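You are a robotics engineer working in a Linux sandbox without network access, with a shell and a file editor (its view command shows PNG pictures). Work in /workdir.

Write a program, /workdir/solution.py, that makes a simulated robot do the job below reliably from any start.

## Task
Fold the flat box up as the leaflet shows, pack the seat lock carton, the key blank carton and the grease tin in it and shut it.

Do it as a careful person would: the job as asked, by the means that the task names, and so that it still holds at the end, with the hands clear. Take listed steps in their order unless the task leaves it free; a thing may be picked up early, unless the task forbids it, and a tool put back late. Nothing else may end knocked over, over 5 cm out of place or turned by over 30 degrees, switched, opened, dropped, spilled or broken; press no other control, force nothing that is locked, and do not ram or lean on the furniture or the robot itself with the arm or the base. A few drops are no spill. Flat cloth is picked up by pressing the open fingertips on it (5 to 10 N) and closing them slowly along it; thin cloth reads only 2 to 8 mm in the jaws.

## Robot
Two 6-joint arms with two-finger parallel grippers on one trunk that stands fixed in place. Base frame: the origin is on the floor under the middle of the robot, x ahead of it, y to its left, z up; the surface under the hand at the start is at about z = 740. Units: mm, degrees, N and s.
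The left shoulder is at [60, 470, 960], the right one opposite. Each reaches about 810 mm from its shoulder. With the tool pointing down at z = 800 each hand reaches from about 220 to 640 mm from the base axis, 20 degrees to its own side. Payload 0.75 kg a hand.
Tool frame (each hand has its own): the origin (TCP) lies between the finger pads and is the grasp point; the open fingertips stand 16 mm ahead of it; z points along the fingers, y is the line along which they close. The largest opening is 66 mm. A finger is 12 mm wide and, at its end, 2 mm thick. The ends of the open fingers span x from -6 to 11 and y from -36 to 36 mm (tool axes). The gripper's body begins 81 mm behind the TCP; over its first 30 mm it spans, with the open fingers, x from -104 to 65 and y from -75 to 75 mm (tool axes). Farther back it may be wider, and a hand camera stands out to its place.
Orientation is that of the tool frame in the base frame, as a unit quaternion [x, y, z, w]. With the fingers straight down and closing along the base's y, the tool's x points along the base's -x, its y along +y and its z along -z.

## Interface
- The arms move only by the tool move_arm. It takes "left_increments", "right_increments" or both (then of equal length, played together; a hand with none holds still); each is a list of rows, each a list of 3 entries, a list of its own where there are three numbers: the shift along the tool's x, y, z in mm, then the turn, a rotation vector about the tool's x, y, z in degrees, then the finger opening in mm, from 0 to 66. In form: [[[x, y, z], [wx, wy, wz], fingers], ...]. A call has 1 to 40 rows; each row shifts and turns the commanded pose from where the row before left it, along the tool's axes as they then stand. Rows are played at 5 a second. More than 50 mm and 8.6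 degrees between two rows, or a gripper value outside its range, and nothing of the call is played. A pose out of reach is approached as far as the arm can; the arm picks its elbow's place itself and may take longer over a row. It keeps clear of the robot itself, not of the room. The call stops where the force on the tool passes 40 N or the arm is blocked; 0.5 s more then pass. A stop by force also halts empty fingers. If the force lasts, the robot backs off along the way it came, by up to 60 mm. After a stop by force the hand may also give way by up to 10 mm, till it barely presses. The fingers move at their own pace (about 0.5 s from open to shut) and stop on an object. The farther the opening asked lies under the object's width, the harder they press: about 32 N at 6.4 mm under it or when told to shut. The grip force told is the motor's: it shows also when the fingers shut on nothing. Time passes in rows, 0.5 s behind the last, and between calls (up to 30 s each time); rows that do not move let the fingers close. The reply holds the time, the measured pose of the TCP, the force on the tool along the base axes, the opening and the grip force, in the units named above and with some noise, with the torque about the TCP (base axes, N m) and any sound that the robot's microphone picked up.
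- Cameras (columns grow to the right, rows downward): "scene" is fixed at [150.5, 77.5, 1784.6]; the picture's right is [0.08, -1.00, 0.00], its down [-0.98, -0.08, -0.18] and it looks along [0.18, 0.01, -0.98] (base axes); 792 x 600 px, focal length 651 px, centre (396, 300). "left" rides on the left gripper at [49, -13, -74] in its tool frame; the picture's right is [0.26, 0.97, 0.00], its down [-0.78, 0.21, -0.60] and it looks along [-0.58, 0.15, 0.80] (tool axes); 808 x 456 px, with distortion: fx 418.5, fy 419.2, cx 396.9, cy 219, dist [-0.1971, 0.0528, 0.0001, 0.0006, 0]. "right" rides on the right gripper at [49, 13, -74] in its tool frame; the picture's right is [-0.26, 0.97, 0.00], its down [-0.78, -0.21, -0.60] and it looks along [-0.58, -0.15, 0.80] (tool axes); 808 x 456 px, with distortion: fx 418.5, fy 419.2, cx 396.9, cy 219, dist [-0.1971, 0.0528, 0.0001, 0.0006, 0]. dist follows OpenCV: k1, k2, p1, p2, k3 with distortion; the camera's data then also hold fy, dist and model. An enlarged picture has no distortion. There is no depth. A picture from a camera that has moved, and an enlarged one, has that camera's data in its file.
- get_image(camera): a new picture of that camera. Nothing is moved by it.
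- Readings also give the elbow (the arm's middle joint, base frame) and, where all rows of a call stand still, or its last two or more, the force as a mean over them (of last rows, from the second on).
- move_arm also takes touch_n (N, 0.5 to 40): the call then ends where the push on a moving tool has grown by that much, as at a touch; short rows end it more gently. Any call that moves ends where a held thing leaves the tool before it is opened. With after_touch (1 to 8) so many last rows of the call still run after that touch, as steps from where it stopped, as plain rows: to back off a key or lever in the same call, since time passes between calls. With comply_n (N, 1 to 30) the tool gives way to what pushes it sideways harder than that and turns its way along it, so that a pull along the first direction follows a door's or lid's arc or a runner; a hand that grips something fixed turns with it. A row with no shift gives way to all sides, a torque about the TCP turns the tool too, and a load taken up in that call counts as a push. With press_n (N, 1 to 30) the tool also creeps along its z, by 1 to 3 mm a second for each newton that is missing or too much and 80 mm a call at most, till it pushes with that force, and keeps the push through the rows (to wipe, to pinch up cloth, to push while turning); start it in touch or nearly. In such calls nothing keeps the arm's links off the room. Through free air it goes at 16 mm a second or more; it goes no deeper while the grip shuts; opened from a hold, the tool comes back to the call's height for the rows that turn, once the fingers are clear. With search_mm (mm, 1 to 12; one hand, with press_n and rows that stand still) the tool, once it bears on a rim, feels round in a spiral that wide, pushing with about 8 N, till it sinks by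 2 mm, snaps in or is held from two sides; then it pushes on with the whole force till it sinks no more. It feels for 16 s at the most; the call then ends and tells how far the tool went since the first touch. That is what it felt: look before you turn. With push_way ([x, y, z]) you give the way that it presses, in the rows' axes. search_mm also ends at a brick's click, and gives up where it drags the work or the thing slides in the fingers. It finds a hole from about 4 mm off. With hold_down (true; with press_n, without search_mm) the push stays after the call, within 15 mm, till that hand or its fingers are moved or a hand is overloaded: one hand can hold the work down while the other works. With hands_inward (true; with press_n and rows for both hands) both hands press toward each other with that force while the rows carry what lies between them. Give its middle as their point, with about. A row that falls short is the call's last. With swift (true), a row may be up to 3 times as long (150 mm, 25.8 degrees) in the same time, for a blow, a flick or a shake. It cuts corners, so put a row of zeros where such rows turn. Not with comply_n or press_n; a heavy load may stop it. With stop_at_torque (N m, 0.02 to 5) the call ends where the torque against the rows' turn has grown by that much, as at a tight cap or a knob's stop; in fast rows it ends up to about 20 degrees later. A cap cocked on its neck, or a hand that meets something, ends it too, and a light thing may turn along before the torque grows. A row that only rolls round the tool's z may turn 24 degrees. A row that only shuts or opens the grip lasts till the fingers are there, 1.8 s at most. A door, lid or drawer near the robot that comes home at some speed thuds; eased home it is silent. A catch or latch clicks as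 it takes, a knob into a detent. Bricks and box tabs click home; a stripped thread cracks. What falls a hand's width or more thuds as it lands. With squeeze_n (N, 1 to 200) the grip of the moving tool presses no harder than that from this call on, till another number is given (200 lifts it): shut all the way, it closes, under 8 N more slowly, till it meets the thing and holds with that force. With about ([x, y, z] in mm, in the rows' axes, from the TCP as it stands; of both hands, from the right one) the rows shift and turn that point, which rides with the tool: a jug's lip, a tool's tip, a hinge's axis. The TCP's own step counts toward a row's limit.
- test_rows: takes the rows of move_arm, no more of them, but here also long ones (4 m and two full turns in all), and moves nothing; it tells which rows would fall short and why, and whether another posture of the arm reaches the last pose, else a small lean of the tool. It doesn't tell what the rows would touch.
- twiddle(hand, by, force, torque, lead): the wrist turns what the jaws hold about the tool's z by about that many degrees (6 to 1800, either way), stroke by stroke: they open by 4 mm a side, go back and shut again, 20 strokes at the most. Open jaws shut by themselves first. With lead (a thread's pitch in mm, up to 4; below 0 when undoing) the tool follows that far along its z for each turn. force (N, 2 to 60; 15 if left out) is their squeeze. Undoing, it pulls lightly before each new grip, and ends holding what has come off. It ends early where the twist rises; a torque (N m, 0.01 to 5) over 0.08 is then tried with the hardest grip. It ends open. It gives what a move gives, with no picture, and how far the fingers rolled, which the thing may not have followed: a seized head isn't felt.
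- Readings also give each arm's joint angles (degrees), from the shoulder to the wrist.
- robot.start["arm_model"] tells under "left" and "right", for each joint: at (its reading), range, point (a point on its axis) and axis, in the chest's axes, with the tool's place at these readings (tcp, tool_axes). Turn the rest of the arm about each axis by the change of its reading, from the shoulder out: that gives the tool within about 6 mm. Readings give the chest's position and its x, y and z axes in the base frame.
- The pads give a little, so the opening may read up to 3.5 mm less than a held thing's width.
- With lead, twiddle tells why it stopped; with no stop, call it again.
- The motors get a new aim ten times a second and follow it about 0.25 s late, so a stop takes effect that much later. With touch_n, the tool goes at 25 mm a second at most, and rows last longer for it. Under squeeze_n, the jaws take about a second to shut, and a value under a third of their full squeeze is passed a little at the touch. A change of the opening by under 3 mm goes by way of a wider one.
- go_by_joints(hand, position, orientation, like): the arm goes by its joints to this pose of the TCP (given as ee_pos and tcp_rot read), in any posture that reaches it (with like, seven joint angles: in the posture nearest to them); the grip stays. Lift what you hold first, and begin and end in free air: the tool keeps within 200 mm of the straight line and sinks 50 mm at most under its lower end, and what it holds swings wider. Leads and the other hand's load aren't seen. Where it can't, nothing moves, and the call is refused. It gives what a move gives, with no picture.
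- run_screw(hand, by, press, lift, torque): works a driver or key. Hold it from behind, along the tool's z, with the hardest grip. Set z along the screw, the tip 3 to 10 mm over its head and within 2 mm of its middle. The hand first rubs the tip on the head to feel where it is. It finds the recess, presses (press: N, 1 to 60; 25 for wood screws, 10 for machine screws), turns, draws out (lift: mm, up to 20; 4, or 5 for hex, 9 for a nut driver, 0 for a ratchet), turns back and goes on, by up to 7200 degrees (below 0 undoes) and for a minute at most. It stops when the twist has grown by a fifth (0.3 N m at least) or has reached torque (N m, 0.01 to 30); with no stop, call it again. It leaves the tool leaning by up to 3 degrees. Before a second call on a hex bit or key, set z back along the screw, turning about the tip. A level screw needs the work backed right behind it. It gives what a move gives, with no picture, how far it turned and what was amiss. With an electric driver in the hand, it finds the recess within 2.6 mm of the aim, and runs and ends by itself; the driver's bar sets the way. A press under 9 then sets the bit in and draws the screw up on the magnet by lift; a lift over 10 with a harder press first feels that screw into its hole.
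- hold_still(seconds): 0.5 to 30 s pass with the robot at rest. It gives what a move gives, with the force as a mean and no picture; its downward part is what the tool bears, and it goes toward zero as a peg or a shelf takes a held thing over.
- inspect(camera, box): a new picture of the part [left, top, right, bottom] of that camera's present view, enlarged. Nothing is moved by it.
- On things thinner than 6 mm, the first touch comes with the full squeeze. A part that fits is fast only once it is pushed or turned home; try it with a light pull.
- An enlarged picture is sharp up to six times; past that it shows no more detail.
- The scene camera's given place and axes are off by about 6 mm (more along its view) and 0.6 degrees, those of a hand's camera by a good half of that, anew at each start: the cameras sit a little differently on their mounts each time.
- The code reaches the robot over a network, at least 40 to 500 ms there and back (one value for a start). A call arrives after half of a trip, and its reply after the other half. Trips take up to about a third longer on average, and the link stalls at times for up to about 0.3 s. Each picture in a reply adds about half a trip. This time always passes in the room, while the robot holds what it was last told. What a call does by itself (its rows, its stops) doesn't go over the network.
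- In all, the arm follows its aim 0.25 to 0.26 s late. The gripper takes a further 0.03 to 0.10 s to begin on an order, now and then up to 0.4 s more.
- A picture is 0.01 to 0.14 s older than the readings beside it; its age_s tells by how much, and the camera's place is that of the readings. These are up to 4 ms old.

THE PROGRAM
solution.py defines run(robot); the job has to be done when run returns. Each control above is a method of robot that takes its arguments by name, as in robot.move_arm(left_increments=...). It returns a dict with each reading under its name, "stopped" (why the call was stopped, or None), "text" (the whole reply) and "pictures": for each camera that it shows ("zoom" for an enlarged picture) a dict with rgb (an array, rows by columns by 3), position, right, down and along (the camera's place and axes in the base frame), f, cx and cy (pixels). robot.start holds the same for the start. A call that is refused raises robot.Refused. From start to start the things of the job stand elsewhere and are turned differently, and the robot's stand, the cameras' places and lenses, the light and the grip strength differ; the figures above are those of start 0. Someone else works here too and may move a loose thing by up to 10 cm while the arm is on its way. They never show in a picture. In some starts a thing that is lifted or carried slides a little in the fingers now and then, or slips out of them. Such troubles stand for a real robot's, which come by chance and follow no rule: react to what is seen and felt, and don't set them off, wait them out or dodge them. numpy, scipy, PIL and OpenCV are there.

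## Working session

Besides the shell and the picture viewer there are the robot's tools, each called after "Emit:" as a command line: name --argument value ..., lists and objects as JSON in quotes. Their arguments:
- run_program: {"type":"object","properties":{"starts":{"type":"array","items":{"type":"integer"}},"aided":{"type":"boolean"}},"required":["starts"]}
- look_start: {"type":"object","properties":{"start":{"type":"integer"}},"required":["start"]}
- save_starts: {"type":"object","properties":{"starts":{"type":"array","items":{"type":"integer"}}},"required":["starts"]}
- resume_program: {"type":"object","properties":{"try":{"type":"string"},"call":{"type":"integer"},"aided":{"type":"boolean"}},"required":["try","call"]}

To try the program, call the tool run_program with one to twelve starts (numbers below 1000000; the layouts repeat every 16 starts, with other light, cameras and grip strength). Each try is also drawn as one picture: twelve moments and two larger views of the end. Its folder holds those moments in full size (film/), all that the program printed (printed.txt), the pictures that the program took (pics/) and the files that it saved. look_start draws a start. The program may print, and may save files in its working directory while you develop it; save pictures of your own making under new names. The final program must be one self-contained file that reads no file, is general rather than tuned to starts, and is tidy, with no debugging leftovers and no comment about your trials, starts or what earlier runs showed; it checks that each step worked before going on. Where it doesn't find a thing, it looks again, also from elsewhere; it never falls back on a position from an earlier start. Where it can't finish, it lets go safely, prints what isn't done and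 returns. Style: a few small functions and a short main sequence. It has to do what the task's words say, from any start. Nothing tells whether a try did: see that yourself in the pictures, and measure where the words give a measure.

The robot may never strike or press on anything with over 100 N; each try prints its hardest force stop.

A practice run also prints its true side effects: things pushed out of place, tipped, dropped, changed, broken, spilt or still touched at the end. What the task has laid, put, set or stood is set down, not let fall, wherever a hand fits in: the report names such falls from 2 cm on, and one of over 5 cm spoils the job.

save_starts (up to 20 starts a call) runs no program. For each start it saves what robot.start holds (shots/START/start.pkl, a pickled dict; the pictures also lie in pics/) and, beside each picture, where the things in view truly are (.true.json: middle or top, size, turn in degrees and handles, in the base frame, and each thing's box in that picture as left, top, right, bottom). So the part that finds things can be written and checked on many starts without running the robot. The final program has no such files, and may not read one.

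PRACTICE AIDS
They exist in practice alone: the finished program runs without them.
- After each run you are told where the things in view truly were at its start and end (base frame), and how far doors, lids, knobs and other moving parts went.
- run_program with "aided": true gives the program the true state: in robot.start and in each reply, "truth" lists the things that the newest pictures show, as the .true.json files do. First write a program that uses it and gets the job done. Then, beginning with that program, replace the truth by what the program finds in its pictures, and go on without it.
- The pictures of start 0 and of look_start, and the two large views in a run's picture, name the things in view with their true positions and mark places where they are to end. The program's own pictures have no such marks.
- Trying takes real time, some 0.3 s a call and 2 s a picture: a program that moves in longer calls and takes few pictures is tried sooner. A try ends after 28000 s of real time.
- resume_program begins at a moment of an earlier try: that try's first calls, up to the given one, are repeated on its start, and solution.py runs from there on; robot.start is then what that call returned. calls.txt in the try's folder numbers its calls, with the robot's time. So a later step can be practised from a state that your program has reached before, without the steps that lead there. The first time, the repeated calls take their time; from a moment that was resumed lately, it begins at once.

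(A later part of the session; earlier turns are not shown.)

Emit:
run_program --starts '[0,3,4,5]' --aided true

```text
start 0: the program ran to its end; ended at 918 s after 599 calls; force stops 1, the hardest at 40 N; side effects: none; picture: runs/058_start0/film.png
truly, at the start (base frame, mm): flat box middle [374.0, 86.0, 741.0], turned 9.0 degrees; seat lock carton middle [328.0, -274.0, 751.0], turned -96.0 degrees; flat box inside top [374.0, 88.0, 743.0], turned 9.0 degrees; key blank carton middle [487.0, -122.0, 749.0], turned 166.0 degrees; grease tin middle [358.0, 450.0, 750.0], turned -23.0 degrees; flat box inner wall middle [397.0, -58.0, 741.0], turned to 0.0 degrees (shut 90.0, open 0.0); flat box wall top middle [393.0, -32.0, 741.0], turned to -0.0 degrees (shut 90.0, open 0.0); flat box left front ear middle [285.0, -24.0, 741.0], turned to -0.0 degrees (shut 90.0, open 0.0); flat box front wall middle [389.0, -5.0, 741.0], turned to -0.0 degrees (shut 90.0, open 0.0); flat box lid middle [345.0, 264.0, 741.0], turned to 0.0 degrees (shut 90.0, open 0.0); flat box back wall middle [359.0, 178.0, 741.0], turned to -0.0 degrees (shut 90.0, open 0.0); flat box left side middle [270.0, 70.0, 741.0], turned to -0.0 degrees (shut 90.0, open 0.0); flat box right front ear middle [493.0, 9.0, 741.0], turned to -0.0 degrees (shut 90.0, open 0.0); flat box right lid wing middle [438.0, 282.0, 741.0], turned to 0.0 degrees (shut 90.0, open 0.0); flat box left lid wing middle [251.0, 252.0, 741.0], turned to 0.0 degrees (shut 90.0, open 0.0); flat box right back ear middle [463.0, 194.0, 741.0], turned to 0.0 degrees (shut 90.0, open 0.0)
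truly, at the end (base frame, mm): flat box middle [386.0, -29.0, 741.0], turned 0.0 degrees; seat lock carton middle [334.0, -265.0, 751.0], turned 179.0 degrees; flat box inside top [386.0, -28.0, 743.0], turned 0.0 degrees; key blank carton middle [422.0, -261.0, 749.0], turned 179.0 degrees; grease tin middle [358.0, 450.0, 750.0], turned -23.0 degrees; flat box lid flap middle [385.0, 214.0, 814.0], turned to 47.7 degrees (shut 90.0, open 0.0); flat box wall top middle [386.0, -95.0, 789.0], turned to 83.5 degrees (shut 90.0, open 0.0); flat box front wall middle [386.0, -99.0, 765.0], turned to 89.4 degrees (shut 90.0, open 0.0); flat box inner wall middle [386.0, -92.0, 766.0], turned to 95.5 degrees (shut 90.0, open 0.0); flat box left side middle [305.0, -30.0, 765.0], turned to 91.4 degrees (shut 90.0, open 0.0); flat box lid middle [385.0, 145.0, 776.0], turned to -0.9 degrees (shut 90.0, open 0.0); flat box left lid wing middle [308.0, 142.0, 794.0], turned to 91.0 degrees (shut 90.0, open 0.0); flat box right lid wing middle [463.0, 143.0, 794.0], turned to 87.8 degrees (shut 90.0, open 0.0); flat box right side middle [467.0, -29.0, 765.0], turned to 88.9 degrees (shut 90.0, open 0.0); flat box left back ear middle [331.0, 37.0, 764.0], turned to 88.6 degrees (shut 90.0, open 0.0); flat box right back ear middle [441.0, 37.0, 765.0], turned to 89.2 degrees (shut 90.0, open 0.0)
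truly, parts that move: flat box inner wall turns from 90 (shut) to 0 (open) degrees: 0 at the start, -0.3 to 106.7 on the way, 95.5 at the end; flat box wall top turns from 90 (shut) to 0 (open) degrees: -0 at the start, -0 to 98 on the way, 83.5 at the end; flat box left front ear turns from 90 (shut) to 0 (open) degrees: -0 at the start, -6.8 to 140 on the way, 89.6 at the end; flat box front wall turns from 90 (shut) to 0 (open) degrees: -0 at the start, -0 to 94.1 on the way, 89.4 at the end; flat box lid turns from 90 (shut) to 0 (open) degrees: 0 at the start, -0.9 to 8.3 on the way, -0.9 at the end; flat box back wall turns from 90 (shut) to 0 (open) degrees: -0 at the start, -1 to 57.5 on the way, 18.8 at the end; flat box left side turns from 90 (shut) to 0 (open) degrees: -0 at the start, -0 to 138.7 on the way, 91.4 at the end; flat box right front ear turns from 90 (shut) to 0 (open) degrees: -0 at the start, -1.3 to 138 on the way, 89.6 at the end
 front89 top84/90 inner96/90 FS89 FFE90 FBE89/93 FW88 NS92 NBE89
  look 533  (379,-120,1.1) err(5.5,0.4,0.3) front89 top84/90 inner96/90 flap48 FS89 FFE90 FW88 NS91 NBE89 NW91/88
== 533 pack grease tin
  bring 533
  look 539  (379,-120,1.1) err(5.4,0.4,0.3) front89 top84/90 inner96/90 flap48 FS89 FFE90 FW88 NS91 NBE89 NW91/88
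  drag 539 [ 384.1 -119.4] 1 -> [390. -30.] 0
  look 549  (386,-29,0.4) err(5.1,0.1,0.2) front89 top84/90 inner96/90 back19 flap48 FFE90 FW88 NS91 NBE89 NW91/88
  look 555  (386,-29,0.4) err(5.1,0.1,0.2) front89 top84/90 inner96/90 back19 flap48 FFE90 FW88 NS91 NBE89 NW91/88
  transfer 555 grease tin [360.1 450.5 739.9] 50 -> [array([426.9, -43.6, 742.8]), array([354.9, -44.4, 742.8])]
Packing the grease tin: the grease tin is gone
  bring 559
  look 565  (386,-29,0.4) err(5.1,0.2,0.2) front89 top84/90 inner96/90 back19 flap48 FBE89/94 FW88 NS91 NBE89 NW91/88
  transfer 565 grease tin [360.2 450.5 739.9] 140 -> [array([426.9, -43.6, 742.8]), array([354.9, -44.3, 742.8])]
Packing the grease tin: the grease tin is gone
  bring 569
  look 575  (386,-29,0.4) err(5.1,0.2,0.2) front89 top84/90 inner96/90 back19 flap48 FBE89/95 FW88 NS91 NBE89 NW91/87
  transfer 575 grease tin [360.2 450.5 739.9] 49 -> [array([426.8, -43.6, 742.8]), array([354.8, -44.3, 742.8])]
Packing the grease tin: the grease tin is gone
  bring 579
  look 585  (386,-29,0.4) err(5.1,0.2,0.2) front89 top84/90 inner96/90 back19 flap48 FBE89/95 FW88 NS91 NBE89 NW91/87
  transfer 585 grease tin [360.1 450.5 739.9] 161 -> [array([426.8, -43.5, 742.8]), array([354.8, -44.3, 742.8])]
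Packing the grease tin: the grease tin is gone
  bring 589
  look 595  (386,-29,0.4) err(5.1,0.2,0.2) front89 top84/90 inner96/90 back19 flap48 FBE89/95 FW88 NS91 NBE89 NW91/87
  transfer 595 grease tin [360.2 450.5 739.9] 101 -> [array([426.8, -43.6, 742.8]), array([354.8, -44.3, 742.8])]
Packing the grease tin: the grease tin is gone
Not done (the grease tin is not in the box): the grease tin is not packed, the key blank carton is not packed, the seat lock carton is not packed, the lid is not shut
BRIEF 599 cpu55 917.5 slide FS=-1/69 NS=-1/72 FBE=70/71 NBE=72/72 FFE=-1/71 NFE=72/74 slip top=37/53 front=44/43 slide SETBACK@283 slide front=90/90x2 drag FBE=89/89 NBE=89/87 drag FW=88/88 NW=91/91 flap=50/49 back=-1/19 drag SETBACK@558 SETBACK@568 SETBACK@578 SETBACK@588 SETBACK@598 SETBACK@599 | (386,-29,0.4) err(5.1,0.2,0.2) front89 top84/90 inner96/90 back19 flap48 FBE89/95 FW88 NS91 NBE89 NW91/87

start 3: the program ran to its end; ended at 734 s after 487 calls; force stops 1, the hardest at 40 N; side effects: none; picture: runs/058_start3/film.png
truly, at the start (base frame, mm): flat box middle [321.0, -175.0, 741.0], turned 22.0 degrees; seat lock carton middle [345.0, -441.0, 751.0], turned -65.0 degrees; flat box inside top [321.0, -173.0, 743.0], turned 22.0 degrees; key blank carton middle [498.0, -306.0, 749.0], turned -10.0 degrees; grease tin middle [380.0, 153.0, 750.0], turned -76.0 degrees; flat box right lid wing middle [340.0, 31.0, 741.0], turned to 0.0 degrees (shut 90.0, open 0.0); flat box right back ear middle [384.0, -49.0, 741.0], turned to 0.0 degrees (shut 90.0, open 0.0); flat box lid middle [253.0, -8.0, 741.0], turned to -0.0 degrees (shut 90.0, open 0.0); flat box back wall middle [286.0, -89.0, 741.0], turned to -0.0 degrees (shut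 90.0, open 0.0); flat box right side middle [419.0, -135.0, 741.0], turned to -0.0 degrees (shut 90.0, open 0.0); flat box lid flap middle [222.0, 69.0, 741.0], turned to 0.0 degrees (shut 90.0, open 0.0); flat box left lid wing middle [164.0, -41.0, 741.0], turned to 0.0 degrees (shut 90.0, open 0.0); flat box left back ear middle [189.0, -129.0, 741.0], turned to 0.0 degrees (shut 90.0, open 0.0); flat box right front ear middle [454.0, -223.0, 741.0], turned to -0.0 degrees (shut 90.0, open 0.0); flat box left side middle [224.0, -214.0, 741.0], turned to -0.0 degrees (shut 90.0, open 0.0); flat box front wall middle [356.0, -260.0, 741.0], turned to -0.0 degrees (shut 90.0, open 0.0)
truly, at the end (base frame, mm): flat box middle [401.0, 4.0, 741.0], turned 1.0 degrees; seat lock carton middle [345.0, -441.0, 751.0], turned -65.0 degrees; flat box inside top [400.0, 6.0, 743.0], turned 1.0 degrees; key blank carton middle [518.0, -344.0, 749.0], turned 0.0 degrees; grease tin middle [516.0, 309.0, 750.0], turned -75.0 degrees; flat box lid flap middle [394.0, 267.0, 755.0], turned to 0.8 degrees (shut 90.0, open 0.0); flat box left lid wing middle [302.0, 185.0, 749.0], turned to 0.5 degrees (shut 90.0, open 0.0); flat box lid middle [396.0, 184.0, 749.0], turned to -0.2 degrees (shut 90.0, open 0.0); flat box inner wall middle [403.0, -93.0, 797.0], turned to 76.7 degrees (shut 90.0, open 0.0); flat box wall top middle [403.0, -103.0, 775.0], turned to 3.3 degrees (shut 90.0, open 0.0); flat box left front ear middle [340.0, -73.0, 772.0], turned to 71.3 degrees (shut 90.0, open 0.0); flat box left back ear middle [333.0, 80.0, 771.0], turned to 63.7 degrees (shut 90.0, open 0.0); flat box right lid wing middle [491.0, 189.0, 749.0], turned to 0.6 degrees (shut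 90.0, open 0.0); flat box front wall middle [403.0, -83.0, 757.0], turned to 40.9 degrees (shut 90.0, open 0.0); flat box back wall middle [398.0, 97.0, 743.0], turned to 3.9 degrees (shut 90.0, open 0.0); flat box right back ear middle [467.0, 85.0, 771.0], turned to 57.7 degrees (shut 90.0, open 0.0)
truly, parts that move: flat box right lid wing turns from 90 (shut) to 0 (open) degrees: 0 at the start, 0 to 0.6 on the way, 0.6 at the end; flat box right back ear turns from 90 (shut) to 0 (open) degrees: 0 at the start, -1.4 to 139.5 on the way, 57.7 at the end; flat box lid turns from 90 (shut) to 0 (open) degrees: -0 at the start, -0.8 to 7.2 on the way, -0.2 at the end; flat box back wall turns from 90 (shut) to 0 (open) degrees: -0 at the start, -0.4 to 18.9 on the way, 3.9 at the end; flat box right side turns from 90 (shut) to 0 (open) degrees: -0 at the start, -0 to 134.9 on the way, 69.9 at the end; flat box lid flap turns from 90 (shut) to 0 (open) degrees: 0 at the start, 0 to 0.8 on the way, 0.8 at the end; flat box left lid wing turns from 90 (shut) to 0 (open) degrees: 0 at the start, 0 to 0.6 on the way, 0.5 at the end; flat box left back ear turns from 90 (shut) to 0 (open) degrees: 0 at the start, -8.9 to 142.1 on the way, 63.7 at the end
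 2. 12.] w45/0 | (397,8,2.3) tilt2 front42 top3 inner77 back2 FS88 FFE84 FBE63 NS92 NFE88 NBE68
      443  l e[-1.6 -5.9  6.2] F[-4.  6. 18.] w30/2 | (401,4,2.8) front42 top3 inner77 FS70 FFE71 FBE65 NS92 NFE88 NBE73
  look 445 hold (401,4,2.8) err(1.8,-1.8,-0.1) front42/33 top3/53 inner77/35 FS70 FFE71 FBE65 NS92/100 NFE88/75 NBE73/76
Folding the front: a side has not come upright
  look 450  (401,4,2.9) err(-1.1,-1.0,-1.3) front42/30 top3/54 inner77/29 back4/0 FBE65/69 NFE71/75 NBE64/76
  bring 450
  look 456  (401,4,2.9) err(-1.0,-1.0,-1.3) front42/30 top3/54 inner77/29 back4/0 FBE65/69 NFE71/75 NBE64/76
  slide 456 [400.3   3. ] 2 -> [390.  10.] 0
      462  r e[-3.2  1.4  0.5] F[10.  6.  2.] w0/23 l e[-5.8 -5.   1. ] F[ 7. -7.  6.] w0/22 | (393,9,1.6) front42 top3 inner77 FFE70 NS72 NFE71 NBE64
      464  r e[0.2 3.8 1.6] F[-0.  1. -7.] w0/23 l e[-2.3 -4.1 -1.2] F[-1. -2. -7.] w0/23 | (393,9,1.4) front42 top3 inner77 back2 FS70 FFE70 NS72 NFE71 NBE64
  look 468  (393,9,1.4) err(0.8,-0.5,-0.4) front42/29 top3/59 inner77/24 back2 FBE65/69 NFE71/75 NBE64/76
      472  l e[-6.5 -4.8 -0.5] F[-5.  4.  7.] w66/0 | (393,9,1.4) front42 top3 inner77 back2 FS70 FFE70 FBE65 NS73 NFE71 NBE65
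      474  l e[-8.8 -5.8 -0.6] F[-7.  4.  9.] w66/0 | (393,9,1.1) front42 top3 inner77 FS68 FFE70 FBE66 NS92 NFE88 NBE64
      476  l e[-7.3 -6.1  1.4] F[-7.  6. 12.] w66/0 | (395,6,1.0) tilt3 front42 top3 inner77 back3 FS69 FFE70 FBE65 NS91 NFE88 NBE63
      478  l e[-1.   0.9 -0.4] F[ 2.  2. 10.] w45/0 | (397,6,1.3) tilt5 front41 top3 inner77 back5 FS85 FFE81 FBE58 NS90 NFE87 NBE64
      480  l e[-0.8 -3.6  6.1] F[-4.  7. 18.] w30/1 | (401,4,1.3) front41 top3 inner77 FS70 FFE71 FBE58 NS92 NFE88 NBE70
  look 482 hold (401,4,1.3) err(1.7,-1.7,0.1) front41/31 top3/56 inner77/32 FS70 FFE71 FBE58 NS92/105 NFE88/75 NBE70/76
Folding the front: a side has not come upright
  look 487  (401,4,1.2) err(-1.2,-1.0,-0.9) front41/29 top3/58 inner77/25 back4/0 FBE58/62 NFE71/75 NBE64/76
Not done (the front does not stay folded): the box is not folded, the grease tin is not packed, the key blank carton is not packed, the seat lock carton is not packed, the lid is not shut
BRIEF 487 cpu48 733.2 slide slide FS=-1/70 slide SETBACK@148 slide slide slip NS=-1/72x2 FBE=71/72 NBE=73/71 FFE=-1/71 NFE=71/70 slip slip top=2/50 slide front=45/38 SETBACK@408 slide SETBACK@445 slide SETBACK@482 SETBACK@487 | (401,4,1.2) err(-1.2,-1.0,-0.9) front41/29 top3/58 inner77/25 back4/0 FBE58/62 NFE71/75 NBE64/76

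start 4: the program ran to its end; ended at 1094 s after 617 calls; force stops 2, the hardest at 40 N; side effects: none; picture: runs/058_start4/film.png
truly, at the start (base frame, mm): flat box middle [469.0, 28.0, 741.0], turned 172.0 degrees; seat lock carton middle [511.0, -390.0, 751.0], turned 124.0 degrees; flat box inside top [469.0, 27.0, 743.0], turned 172.0 degrees; key blank carton middle [296.0, -505.0, 749.0], turned -92.0 degrees; grease tin middle [436.0, 266.0, 750.0], turned 140.0 degrees; flat box right side middle [365.0, 43.0, 741.0], turned to -0.0 degrees (shut 90.0, open 0.0); flat box right front ear middle [378.0, 137.0, 741.0], turned to -0.0 degrees (shut 90.0, open 0.0); flat box right back ear middle [352.0, -48.0, 741.0], turned to 0.0 degrees (shut 90.0, open 0.0); flat box front wall middle [482.0, 120.0, 741.0], turned to -0.0 degrees (shut 90.0, open 0.0); flat box wall top middle [486.0, 147.0, 741.0], turned to -0.0 degrees (shut 90.0, open 0.0); flat box inner wall middle [489.0, 173.0, 741.0], turned to 0.0 degrees (shut 90.0, open 0.0); flat box back wall middle [456.0, -64.0, 741.0], turned to -0.0 degrees (shut 90.0, open 0.0); flat box right lid wing middle [350.0, -140.0, 741.0], turned to 0.0 degrees (shut 90.0, open 0.0); flat box left side middle [573.0, 14.0, 741.0], turned to -0.0 degrees (shut 90.0, open 0.0); flat box left front ear middle [586.0, 108.0, 741.0], turned to -0.0 degrees (shut 90.0, open 0.0); flat box lid flap middle [433.0, -232.0, 741.0], turned to 0.0 degrees (shut 90.0, open 0.0)
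truly, at the end (base frame, mm): flat box middle [386.0, 30.0, 741.0], turned 180.0 degrees; seat lock carton middle [511.0, -390.0, 751.0], turned 124.0 degrees; flat box inside top [386.0, 29.0, 743.0], turned 180.0 degrees; key blank carton middle [350.0, 44.0, 752.0], turned 0.0 degrees; grease tin middle [418.0, 44.0, 753.0], turned 140.0 degrees; flat box wall top middle [386.0, 96.0, 789.0], turned to 88.2 degrees (shut 90.0, open 0.0); flat box inner wall middle [386.0, 93.0, 766.0], turned to 91.0 degrees (shut 90.0, open 0.0); flat box front wall middle [386.0, 100.0, 765.0], turned to 89.4 degrees (shut 90.0, open 0.0); flat box left front ear middle [439.0, 96.0, 765.0], turned to 89.6 degrees (shut 90.0, open 0.0); flat box right side middle [305.0, 31.0, 765.0], turned to 91.2 degrees (shut 90.0, open 0.0); flat box left side middle [468.0, 30.0, 765.0], turned to 89.1 degrees (shut 90.0, open 0.0); flat box left back ear middle [441.0, -36.0, 765.0], turned to 90.0 degrees (shut 90.0, open 0.0); flat box right back ear middle [331.0, -35.0, 764.0], turned to 89.4 degrees (shut 90.0, open 0.0); flat box lid flap middle [385.0, -213.0, 814.0], turned to 49.1 degrees (shut 90.0, open 0.0); flat box back wall middle [385.0, -61.0, 749.0], turned to 18.7 degrees (shut 90.0, open 0.0); flat box right lid wing middle [308.0, -141.0, 794.0], turned to 90.8 degrees (shut 90.0, open 0.0)
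truly, parts that move: flat box right side turns from 90 (shut) to 0 (open) degrees: -0 at the start, -0 to 138 on the way, 91.2 at the end; flat box right front ear turns from 90 (shut) to 0 (open) degrees: -0 at the start, -5.8 to 139.5 on the way, 89.6 at the end; flat box right back ear turns from 90 (shut) to 0 (open) degrees: 0 at the start, -5.8 to 172 on the way, 89.4 at the end; flat box front wall turns from 90 (shut) to 0 (open) degrees: -0 at the start, -0 to 96.7 on the way, 89.4 at the end; flat box wall top turns from 90 (shut) to 0 (open) degrees: -0 at the start, -0 to 98.1 on the way, 88.2 at the end; flat box inner wall turns from 90 (shut) to 0 (open) degrees: 0 at the start, -0.2 to 103.2 on the way, 91 at the end; flat box back wall turns from 90 (shut) to 0 (open) degrees: -0 at the start, -1.5 to 56.7 on the way, 18.7 at the end; flat box right lid wing turns from 90 (shut) to 0 (open) degrees: 0 at the start, 0 to 172 on the way, 90.8 at the end
0 NS91 NBE89 NW91/108
== 511 pack grease tin
  bring 511
  look 517  (388,114,0.6) err(2.7,-1.8,-0.1) front89 top88 inner91 flap49/40 FS89 FFE90 FW90 NS91 NBE89 NW91/108
  drag 517 [390.4 112.1] 0 -> [390.  30.] 0
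  look 527  (386,31,-0.2) err(2.9,-2.2,-0.1) front89 top88 inner91 back19 flap49 FFE90 FW90 NS91 NBE89 NW91/109
  look 533  (386,31,-0.2) err(2.9,-2.3,-0.1) front89 top88 inner91 back19 flap49 FFE90 FW90 NS91 NBE89 NW91/110
  transfer 533 grease tin [566.1 253.5 739.8] 67 -> [array([424.6,  43.5, 742.8]), array([352.6,  43.9, 742.8])]
   seen (array([422.5,  42. , 739.5]), 54)
== 546 pack key blank carton
  bring 546
  look 552  (386,31,-0.2) err(2.9,-2.2,-0.1) front89 top88 inner91 back19 flap49/52 FFE90 FW90 NS91 NBE89 NW91/110
  transfer 552 key blank carton [ 298.8 -505.9  738.9] 89 -> [array([352.6,  43.9, 742.8])]
   seen None
  bring 565
  look 571  (386,30,-0.4) err(2.8,-1.7,0.2) front89 top88 inner91 back19 flap49/52 FBE90/95 FW90 NS91 NBE89 NW91/111
  transfer 571 key blank carton [357.7  52.5 739.1] -1 -> [array([352.5,  43.6, 742.8])]
Packing the key blank carton: the key blank carton is gone
  bring 578
  look 584  (386,30,-0.4) err(2.8,-1.8,0.2) front89 top88 inner91 back19 flap49/52 FFE90 FW90 NS91 NBE89 NW91/112
  transfer 584 key blank carton [357.8  52.6 739.4] -1 -> [array([352.5,  43.5, 742.8])]
Packing the key blank carton: the key blank carton is gone
  bring 591
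  look 597  (386,30,-0.4) err(2.8,-1.7,0.2) front89 top88 inner91 back19 flap49/52 FFE90 FW90 NS91 NBE89 NW91/112
  transfer 597 key blank carton [357.7  52.5 739.1] -1 -> [array([352.5,  43.6, 742.8])]
Packing the key blank carton: the key blank carton is gone
  bring 604
  look 610  (386,30,-0.4) err(2.8,-1.7,0.1) front89 top88 inner91 back19 flap49 FFE90 FW90 NS91 NBE89 NW91/112
  transfer 610 key blank carton [357.7  52.5 739.1] -1 -> [array([352.5,  43.6, 742.8])]
Packing the key blank carton: the key blank carton is gone
Not done (the key blank carton is not in the box): the key blank carton is not packed, the seat lock carton is not packed, the lid is not shut
BRIEF 617 cpu54 1094.2 slide slide FS=-1/69 NS=-1/73 FBE=74/74x2 NBE=72/74 FFE=-1/69 NFE=72/76 top=45/55 front=46/48 front=90/90 FBE=90/92 NBE=90/88 drag FW=91/91 NW=91/91 SETBACK@426 SETBACK@442 drag slip slip flap=49/49x3 back=-1/19 drag grea SETBACK@577 SETBACK@590 SETBACK@603 SETBACK@616 SETBACK@617 | (386,30,-0.4) err(2.8,-1.7,0.1) front89 top88 inner91 back19 flap49 FFE90 FW90 NS91 NBE89 NW91/112

start 5: the program ran to its end; ended at 933 s after 572 calls; force stops 2, the hardest at 40 N; side effects: none; picture: runs/058_start5/film.png
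truly, at the start (base frame, mm): flat box middle [475.0, 20.0, 741.0], turned -14.0 degrees; seat lock carton middle [442.0, -217.0, 751.0], turned -175.0 degrees; flat box inside top [475.0, 22.0, 743.0], turned -14.0 degrees; key blank carton middle [463.0, -324.0, 749.0], turned -7.0 degrees; grease tin middle [669.0, 398.0, 750.0], turned 157.0 degrees; flat box left back ear middle [395.0, 135.0, 741.0], turned to 0.0 degrees (shut 90.0, open 0.0); flat box left lid wing middle [428.0, 221.0, 741.0], turned to 0.0 degrees (shut 90.0, open 0.0); flat box back wall middle [497.0, 110.0, 741.0], turned to -0.0 degrees (shut 90.0, open 0.0); flat box lid middle [519.0, 195.0, 741.0], turned to -0.0 degrees (shut 90.0, open 0.0); flat box left side middle [373.0, 46.0, 741.0], turned to -0.0 degrees (shut 90.0, open 0.0); flat box inner wall middle [439.0, -122.0, 741.0], turned to 0.0 degrees (shut 90.0, open 0.0); flat box wall top middle [445.0, -96.0, 741.0], turned to -0.0 degrees (shut 90.0, open 0.0); flat box lid flap middle [539.0, 275.0, 741.0], turned to 0.0 degrees (shut 90.0, open 0.0); flat box front wall middle [452.0, -70.0, 741.0], turned to -0.0 degrees (shut 90.0, open 0.0); flat box left front ear middle [350.0, -46.0, 741.0], turned to -0.0 degrees (shut 90.0, open 0.0); flat box right front ear middle [553.0, -98.0, 741.0], turned to -0.0 degrees (shut 90.0, open 0.0)
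truly, at the end (base frame, mm): flat box middle [396.0, -32.0, 741.0], turned 0.0 degrees; seat lock carton middle [435.0, -264.0, 751.0], turned 179.0 degrees; flat box inside top [396.0, -30.0, 743.0], turned 0.0 degrees; key blank carton middle [463.0, -324.0, 749.0], turned -7.0 degrees; grease tin middle [669.0, 398.0, 750.0], turned 157.0 degrees; flat box wall top middle [396.0, -98.0, 789.0], turned to 81.2 degrees (shut 90.0, open 0.0); flat box front wall middle [396.0, -101.0, 765.0], turned to 89.5 degrees (shut 90.0, open 0.0); flat box inner wall middle [396.0, -94.0, 766.0], turned to 97.8 degrees (shut 90.0, open 0.0); flat box right front ear middle [449.0, -98.0, 766.0], turned to 89.6 degrees (shut 90.0, open 0.0); flat box left side middle [315.0, -31.0, 765.0], turned to 91.4 degrees (shut 90.0, open 0.0); flat box lid flap middle [397.0, 213.0, 809.0], turned to 48.3 degrees (shut 90.0, open 0.0); flat box right lid wing middle [474.0, 141.0, 792.0], turned to 90.0 degrees (shut 90.0, open 0.0); flat box right side middle [478.0, -32.0, 765.0], turned to 88.8 degrees (shut 90.0, open 0.0); flat box left back ear middle [342.0, 35.0, 764.0], turned to 88.7 degrees (shut 90.0, open 0.0); flat box lid middle [397.0, 144.0, 774.0], turned to -1.0 degrees (shut 90.0, open 0.0); flat box right back ear middle [452.0, 34.0, 766.0], turned to 89.2 degrees (shut 90.0, open 0.0)
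truly, parts that move: flat box left back ear turns from 90 (shut) to 0 (open) degrees: 0 at the start, -9.2 to 172 on the way, 88.7 at the end; flat box left lid wing turns from 90 (shut) to 0 (open) degrees: 0 at the start, 0 to 172 on the way, 90.8 at the end; flat box back wall turns from 90 (shut) to 0 (open) degrees: -0 at the start, -1.3 to 54.2 on the way, 17.5 at the end; flat box lid turns from 90 (shut) to 0 (open) degrees: -0 at the start, -1 to 8.4 on the way, -1 at the end; flat box left side turns from 90 (shut) to 0 (open) degrees: -0 at the start, -0 to 139.7 on the way, 91.4 at the end; flat box inner wall turns from 90 (shut) to 0 (open) degrees: 0 at the start, -0.2 to 104 on the way, 97.8 at the end; flat box wall top turns from 90 (shut) to 0 (open) degrees: -0 at the start, -0 to 96.7 on the way, 81.2 at the end; flat box lid flap turns from 90 (shut) to 0 (open) degrees: 0 at the start, 0 to 104.1 on the way, 48.3 at the end
90 FW90 NS91 NBE89 NW91/103
== 527 pack grease tin
  bring 527
  look 533  (394,-120,0.3) err(-3.6,0.3,0.5) front90 top81/90 inner98/90 flap48 FS89 FFE90 FW90 NS91 NBE89 NW91/104
  drag 533 [ 390.8 -119.4] 1 -> [390. -30.] 0
  look 543  (396,-32,-0.2) err(-4.4,0.8,0.4) front90 top81/90 inner98/90 back18 flap48 FFE90 FW90 NS91 NBE89 NW91/105
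  look 549  (396,-32,-0.2) err(-4.4,0.9,0.4) front90 top81/90 inner98/90 back18 flap48 FFE90 FW90 NS91 NBE89 NW91/106
  transfer 549 grease tin [661.9 400.8 739.9] 10 -> [array([427.8, -45.8, 742.8]), array([355.8, -46.1, 742.8])]
Packing the grease tin: out of the left arm's reach
  bring 550
  NOTE 551 stopped in row 4 (left hand): the force on the tool passed its limit at 40 N (the readings are from after the stop); the commanded pose is now the measured one
Packing the grease tin: stopped in row 4 (left hand): the force on the tool passed its limit at 40 N (the readings are from after the stop); the commanded pose is now the measured one
  bring 552
  look 560  (396,-32,-0.2) err(-4.4,0.9,0.5) front90 top81/90 inner98/90 back18 flap48 FFE90 FW90 NS91 NBE89 NW91/106
  transfer 560 grease tin [661.9 400.7 739.9] 97 -> [array([427.8, -45.8, 742.8]), array([355.8, -46.1, 742.8])]
Packing the grease tin: out of the left arm's reach
  bring 561
  NOTE 562 stopped in row 4 (left hand): the force on the tool passed its limit at 40 N (the readings are from after the stop); the commanded pose is now the measured one
Packing the grease tin: stopped in row 4 (left hand): the force on the tool passed its limit at 40 N (the readings are from after the stop); the commanded pose is now the measured one
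  bring 563
  look 571  (396,-32,-0.2) err(-4.4,0.9,0.5) front90 top81/90 inner98/90 back18 flap48 FFE90 FW90 NS91 NBE89 NW91/106
  transfer 571 grease tin [661.9 400.8 739.9] 10 -> [array([427.8, -45.7, 742.8]), array([355.8, -46.1, 742.8])]
Packing the grease tin: out of the left arm's reach
Not done (the grease tin is not in the box): the grease tin is not packed, the key blank carton is not packed, the seat lock carton is not packed, the lid is not shut
BRIEF 572 cpu74 932.9 slide FS=-1/69 NS=-1/73 FBE=70/72 NBE=71/73 FFE=-1/69 NFE=71/72 top=44/52 front=47/46 front=90/89 FBE=89/90 drag NBE=89/89 drag drag FW=90/91x2 NW=91/100 flap=51/51 back=-1/18 drag SETBACK@550 SETBACK@551 SETBACK@561 SETBACK@562 SETBACK@572 SETBACK@572 | (396,-32,-0.2) err(-4.4,0.9,0.5) front90 top81/90 inner98/90 back18 flap48 FFE90 FW90 NS91 NBE89 NW91/106
```

```bash
cd /workdir; ls; wc -l src/*.py
```

```text
bot.py
build
cal.py
cal0.py
col.py
d1.py
dry.py
dry2.py
dv.py
e1.py
e10.py
e11.py
e12.py
e13.py
e14.py
e15.py
e16.py
e17.py
e18.py
e19.py
e2.py
e20.py
e21.py
e22.py
e23.py
e24.py
e25.py
e26.py
e3.py
e4.py
e5.py
e6.py
e7.py
e8.py
e9.py
ed.py
fits0.pkl
geo.py
kin.py
lay.pkl
lay.py
lib0.py
mk
model.py
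mont.py
pics
plot.py
rect0.py
runs
shape.py
shots
sk.py
sk2.py
solution.py
src
start0
t1.py
t2.py
t3.py
t4.py
t5.py
t6.py
tv1.py
v1.py
v2.py
v3.py
v4.py
v5.py
v6.py
vis.py
  251 src/a_arms.py
  385 src/b_vision.py
  380 src/c_job.py
  313 src/d_skills.py
   95 src/e_main.py
  117 src/z_dev.py
 1541 total
```

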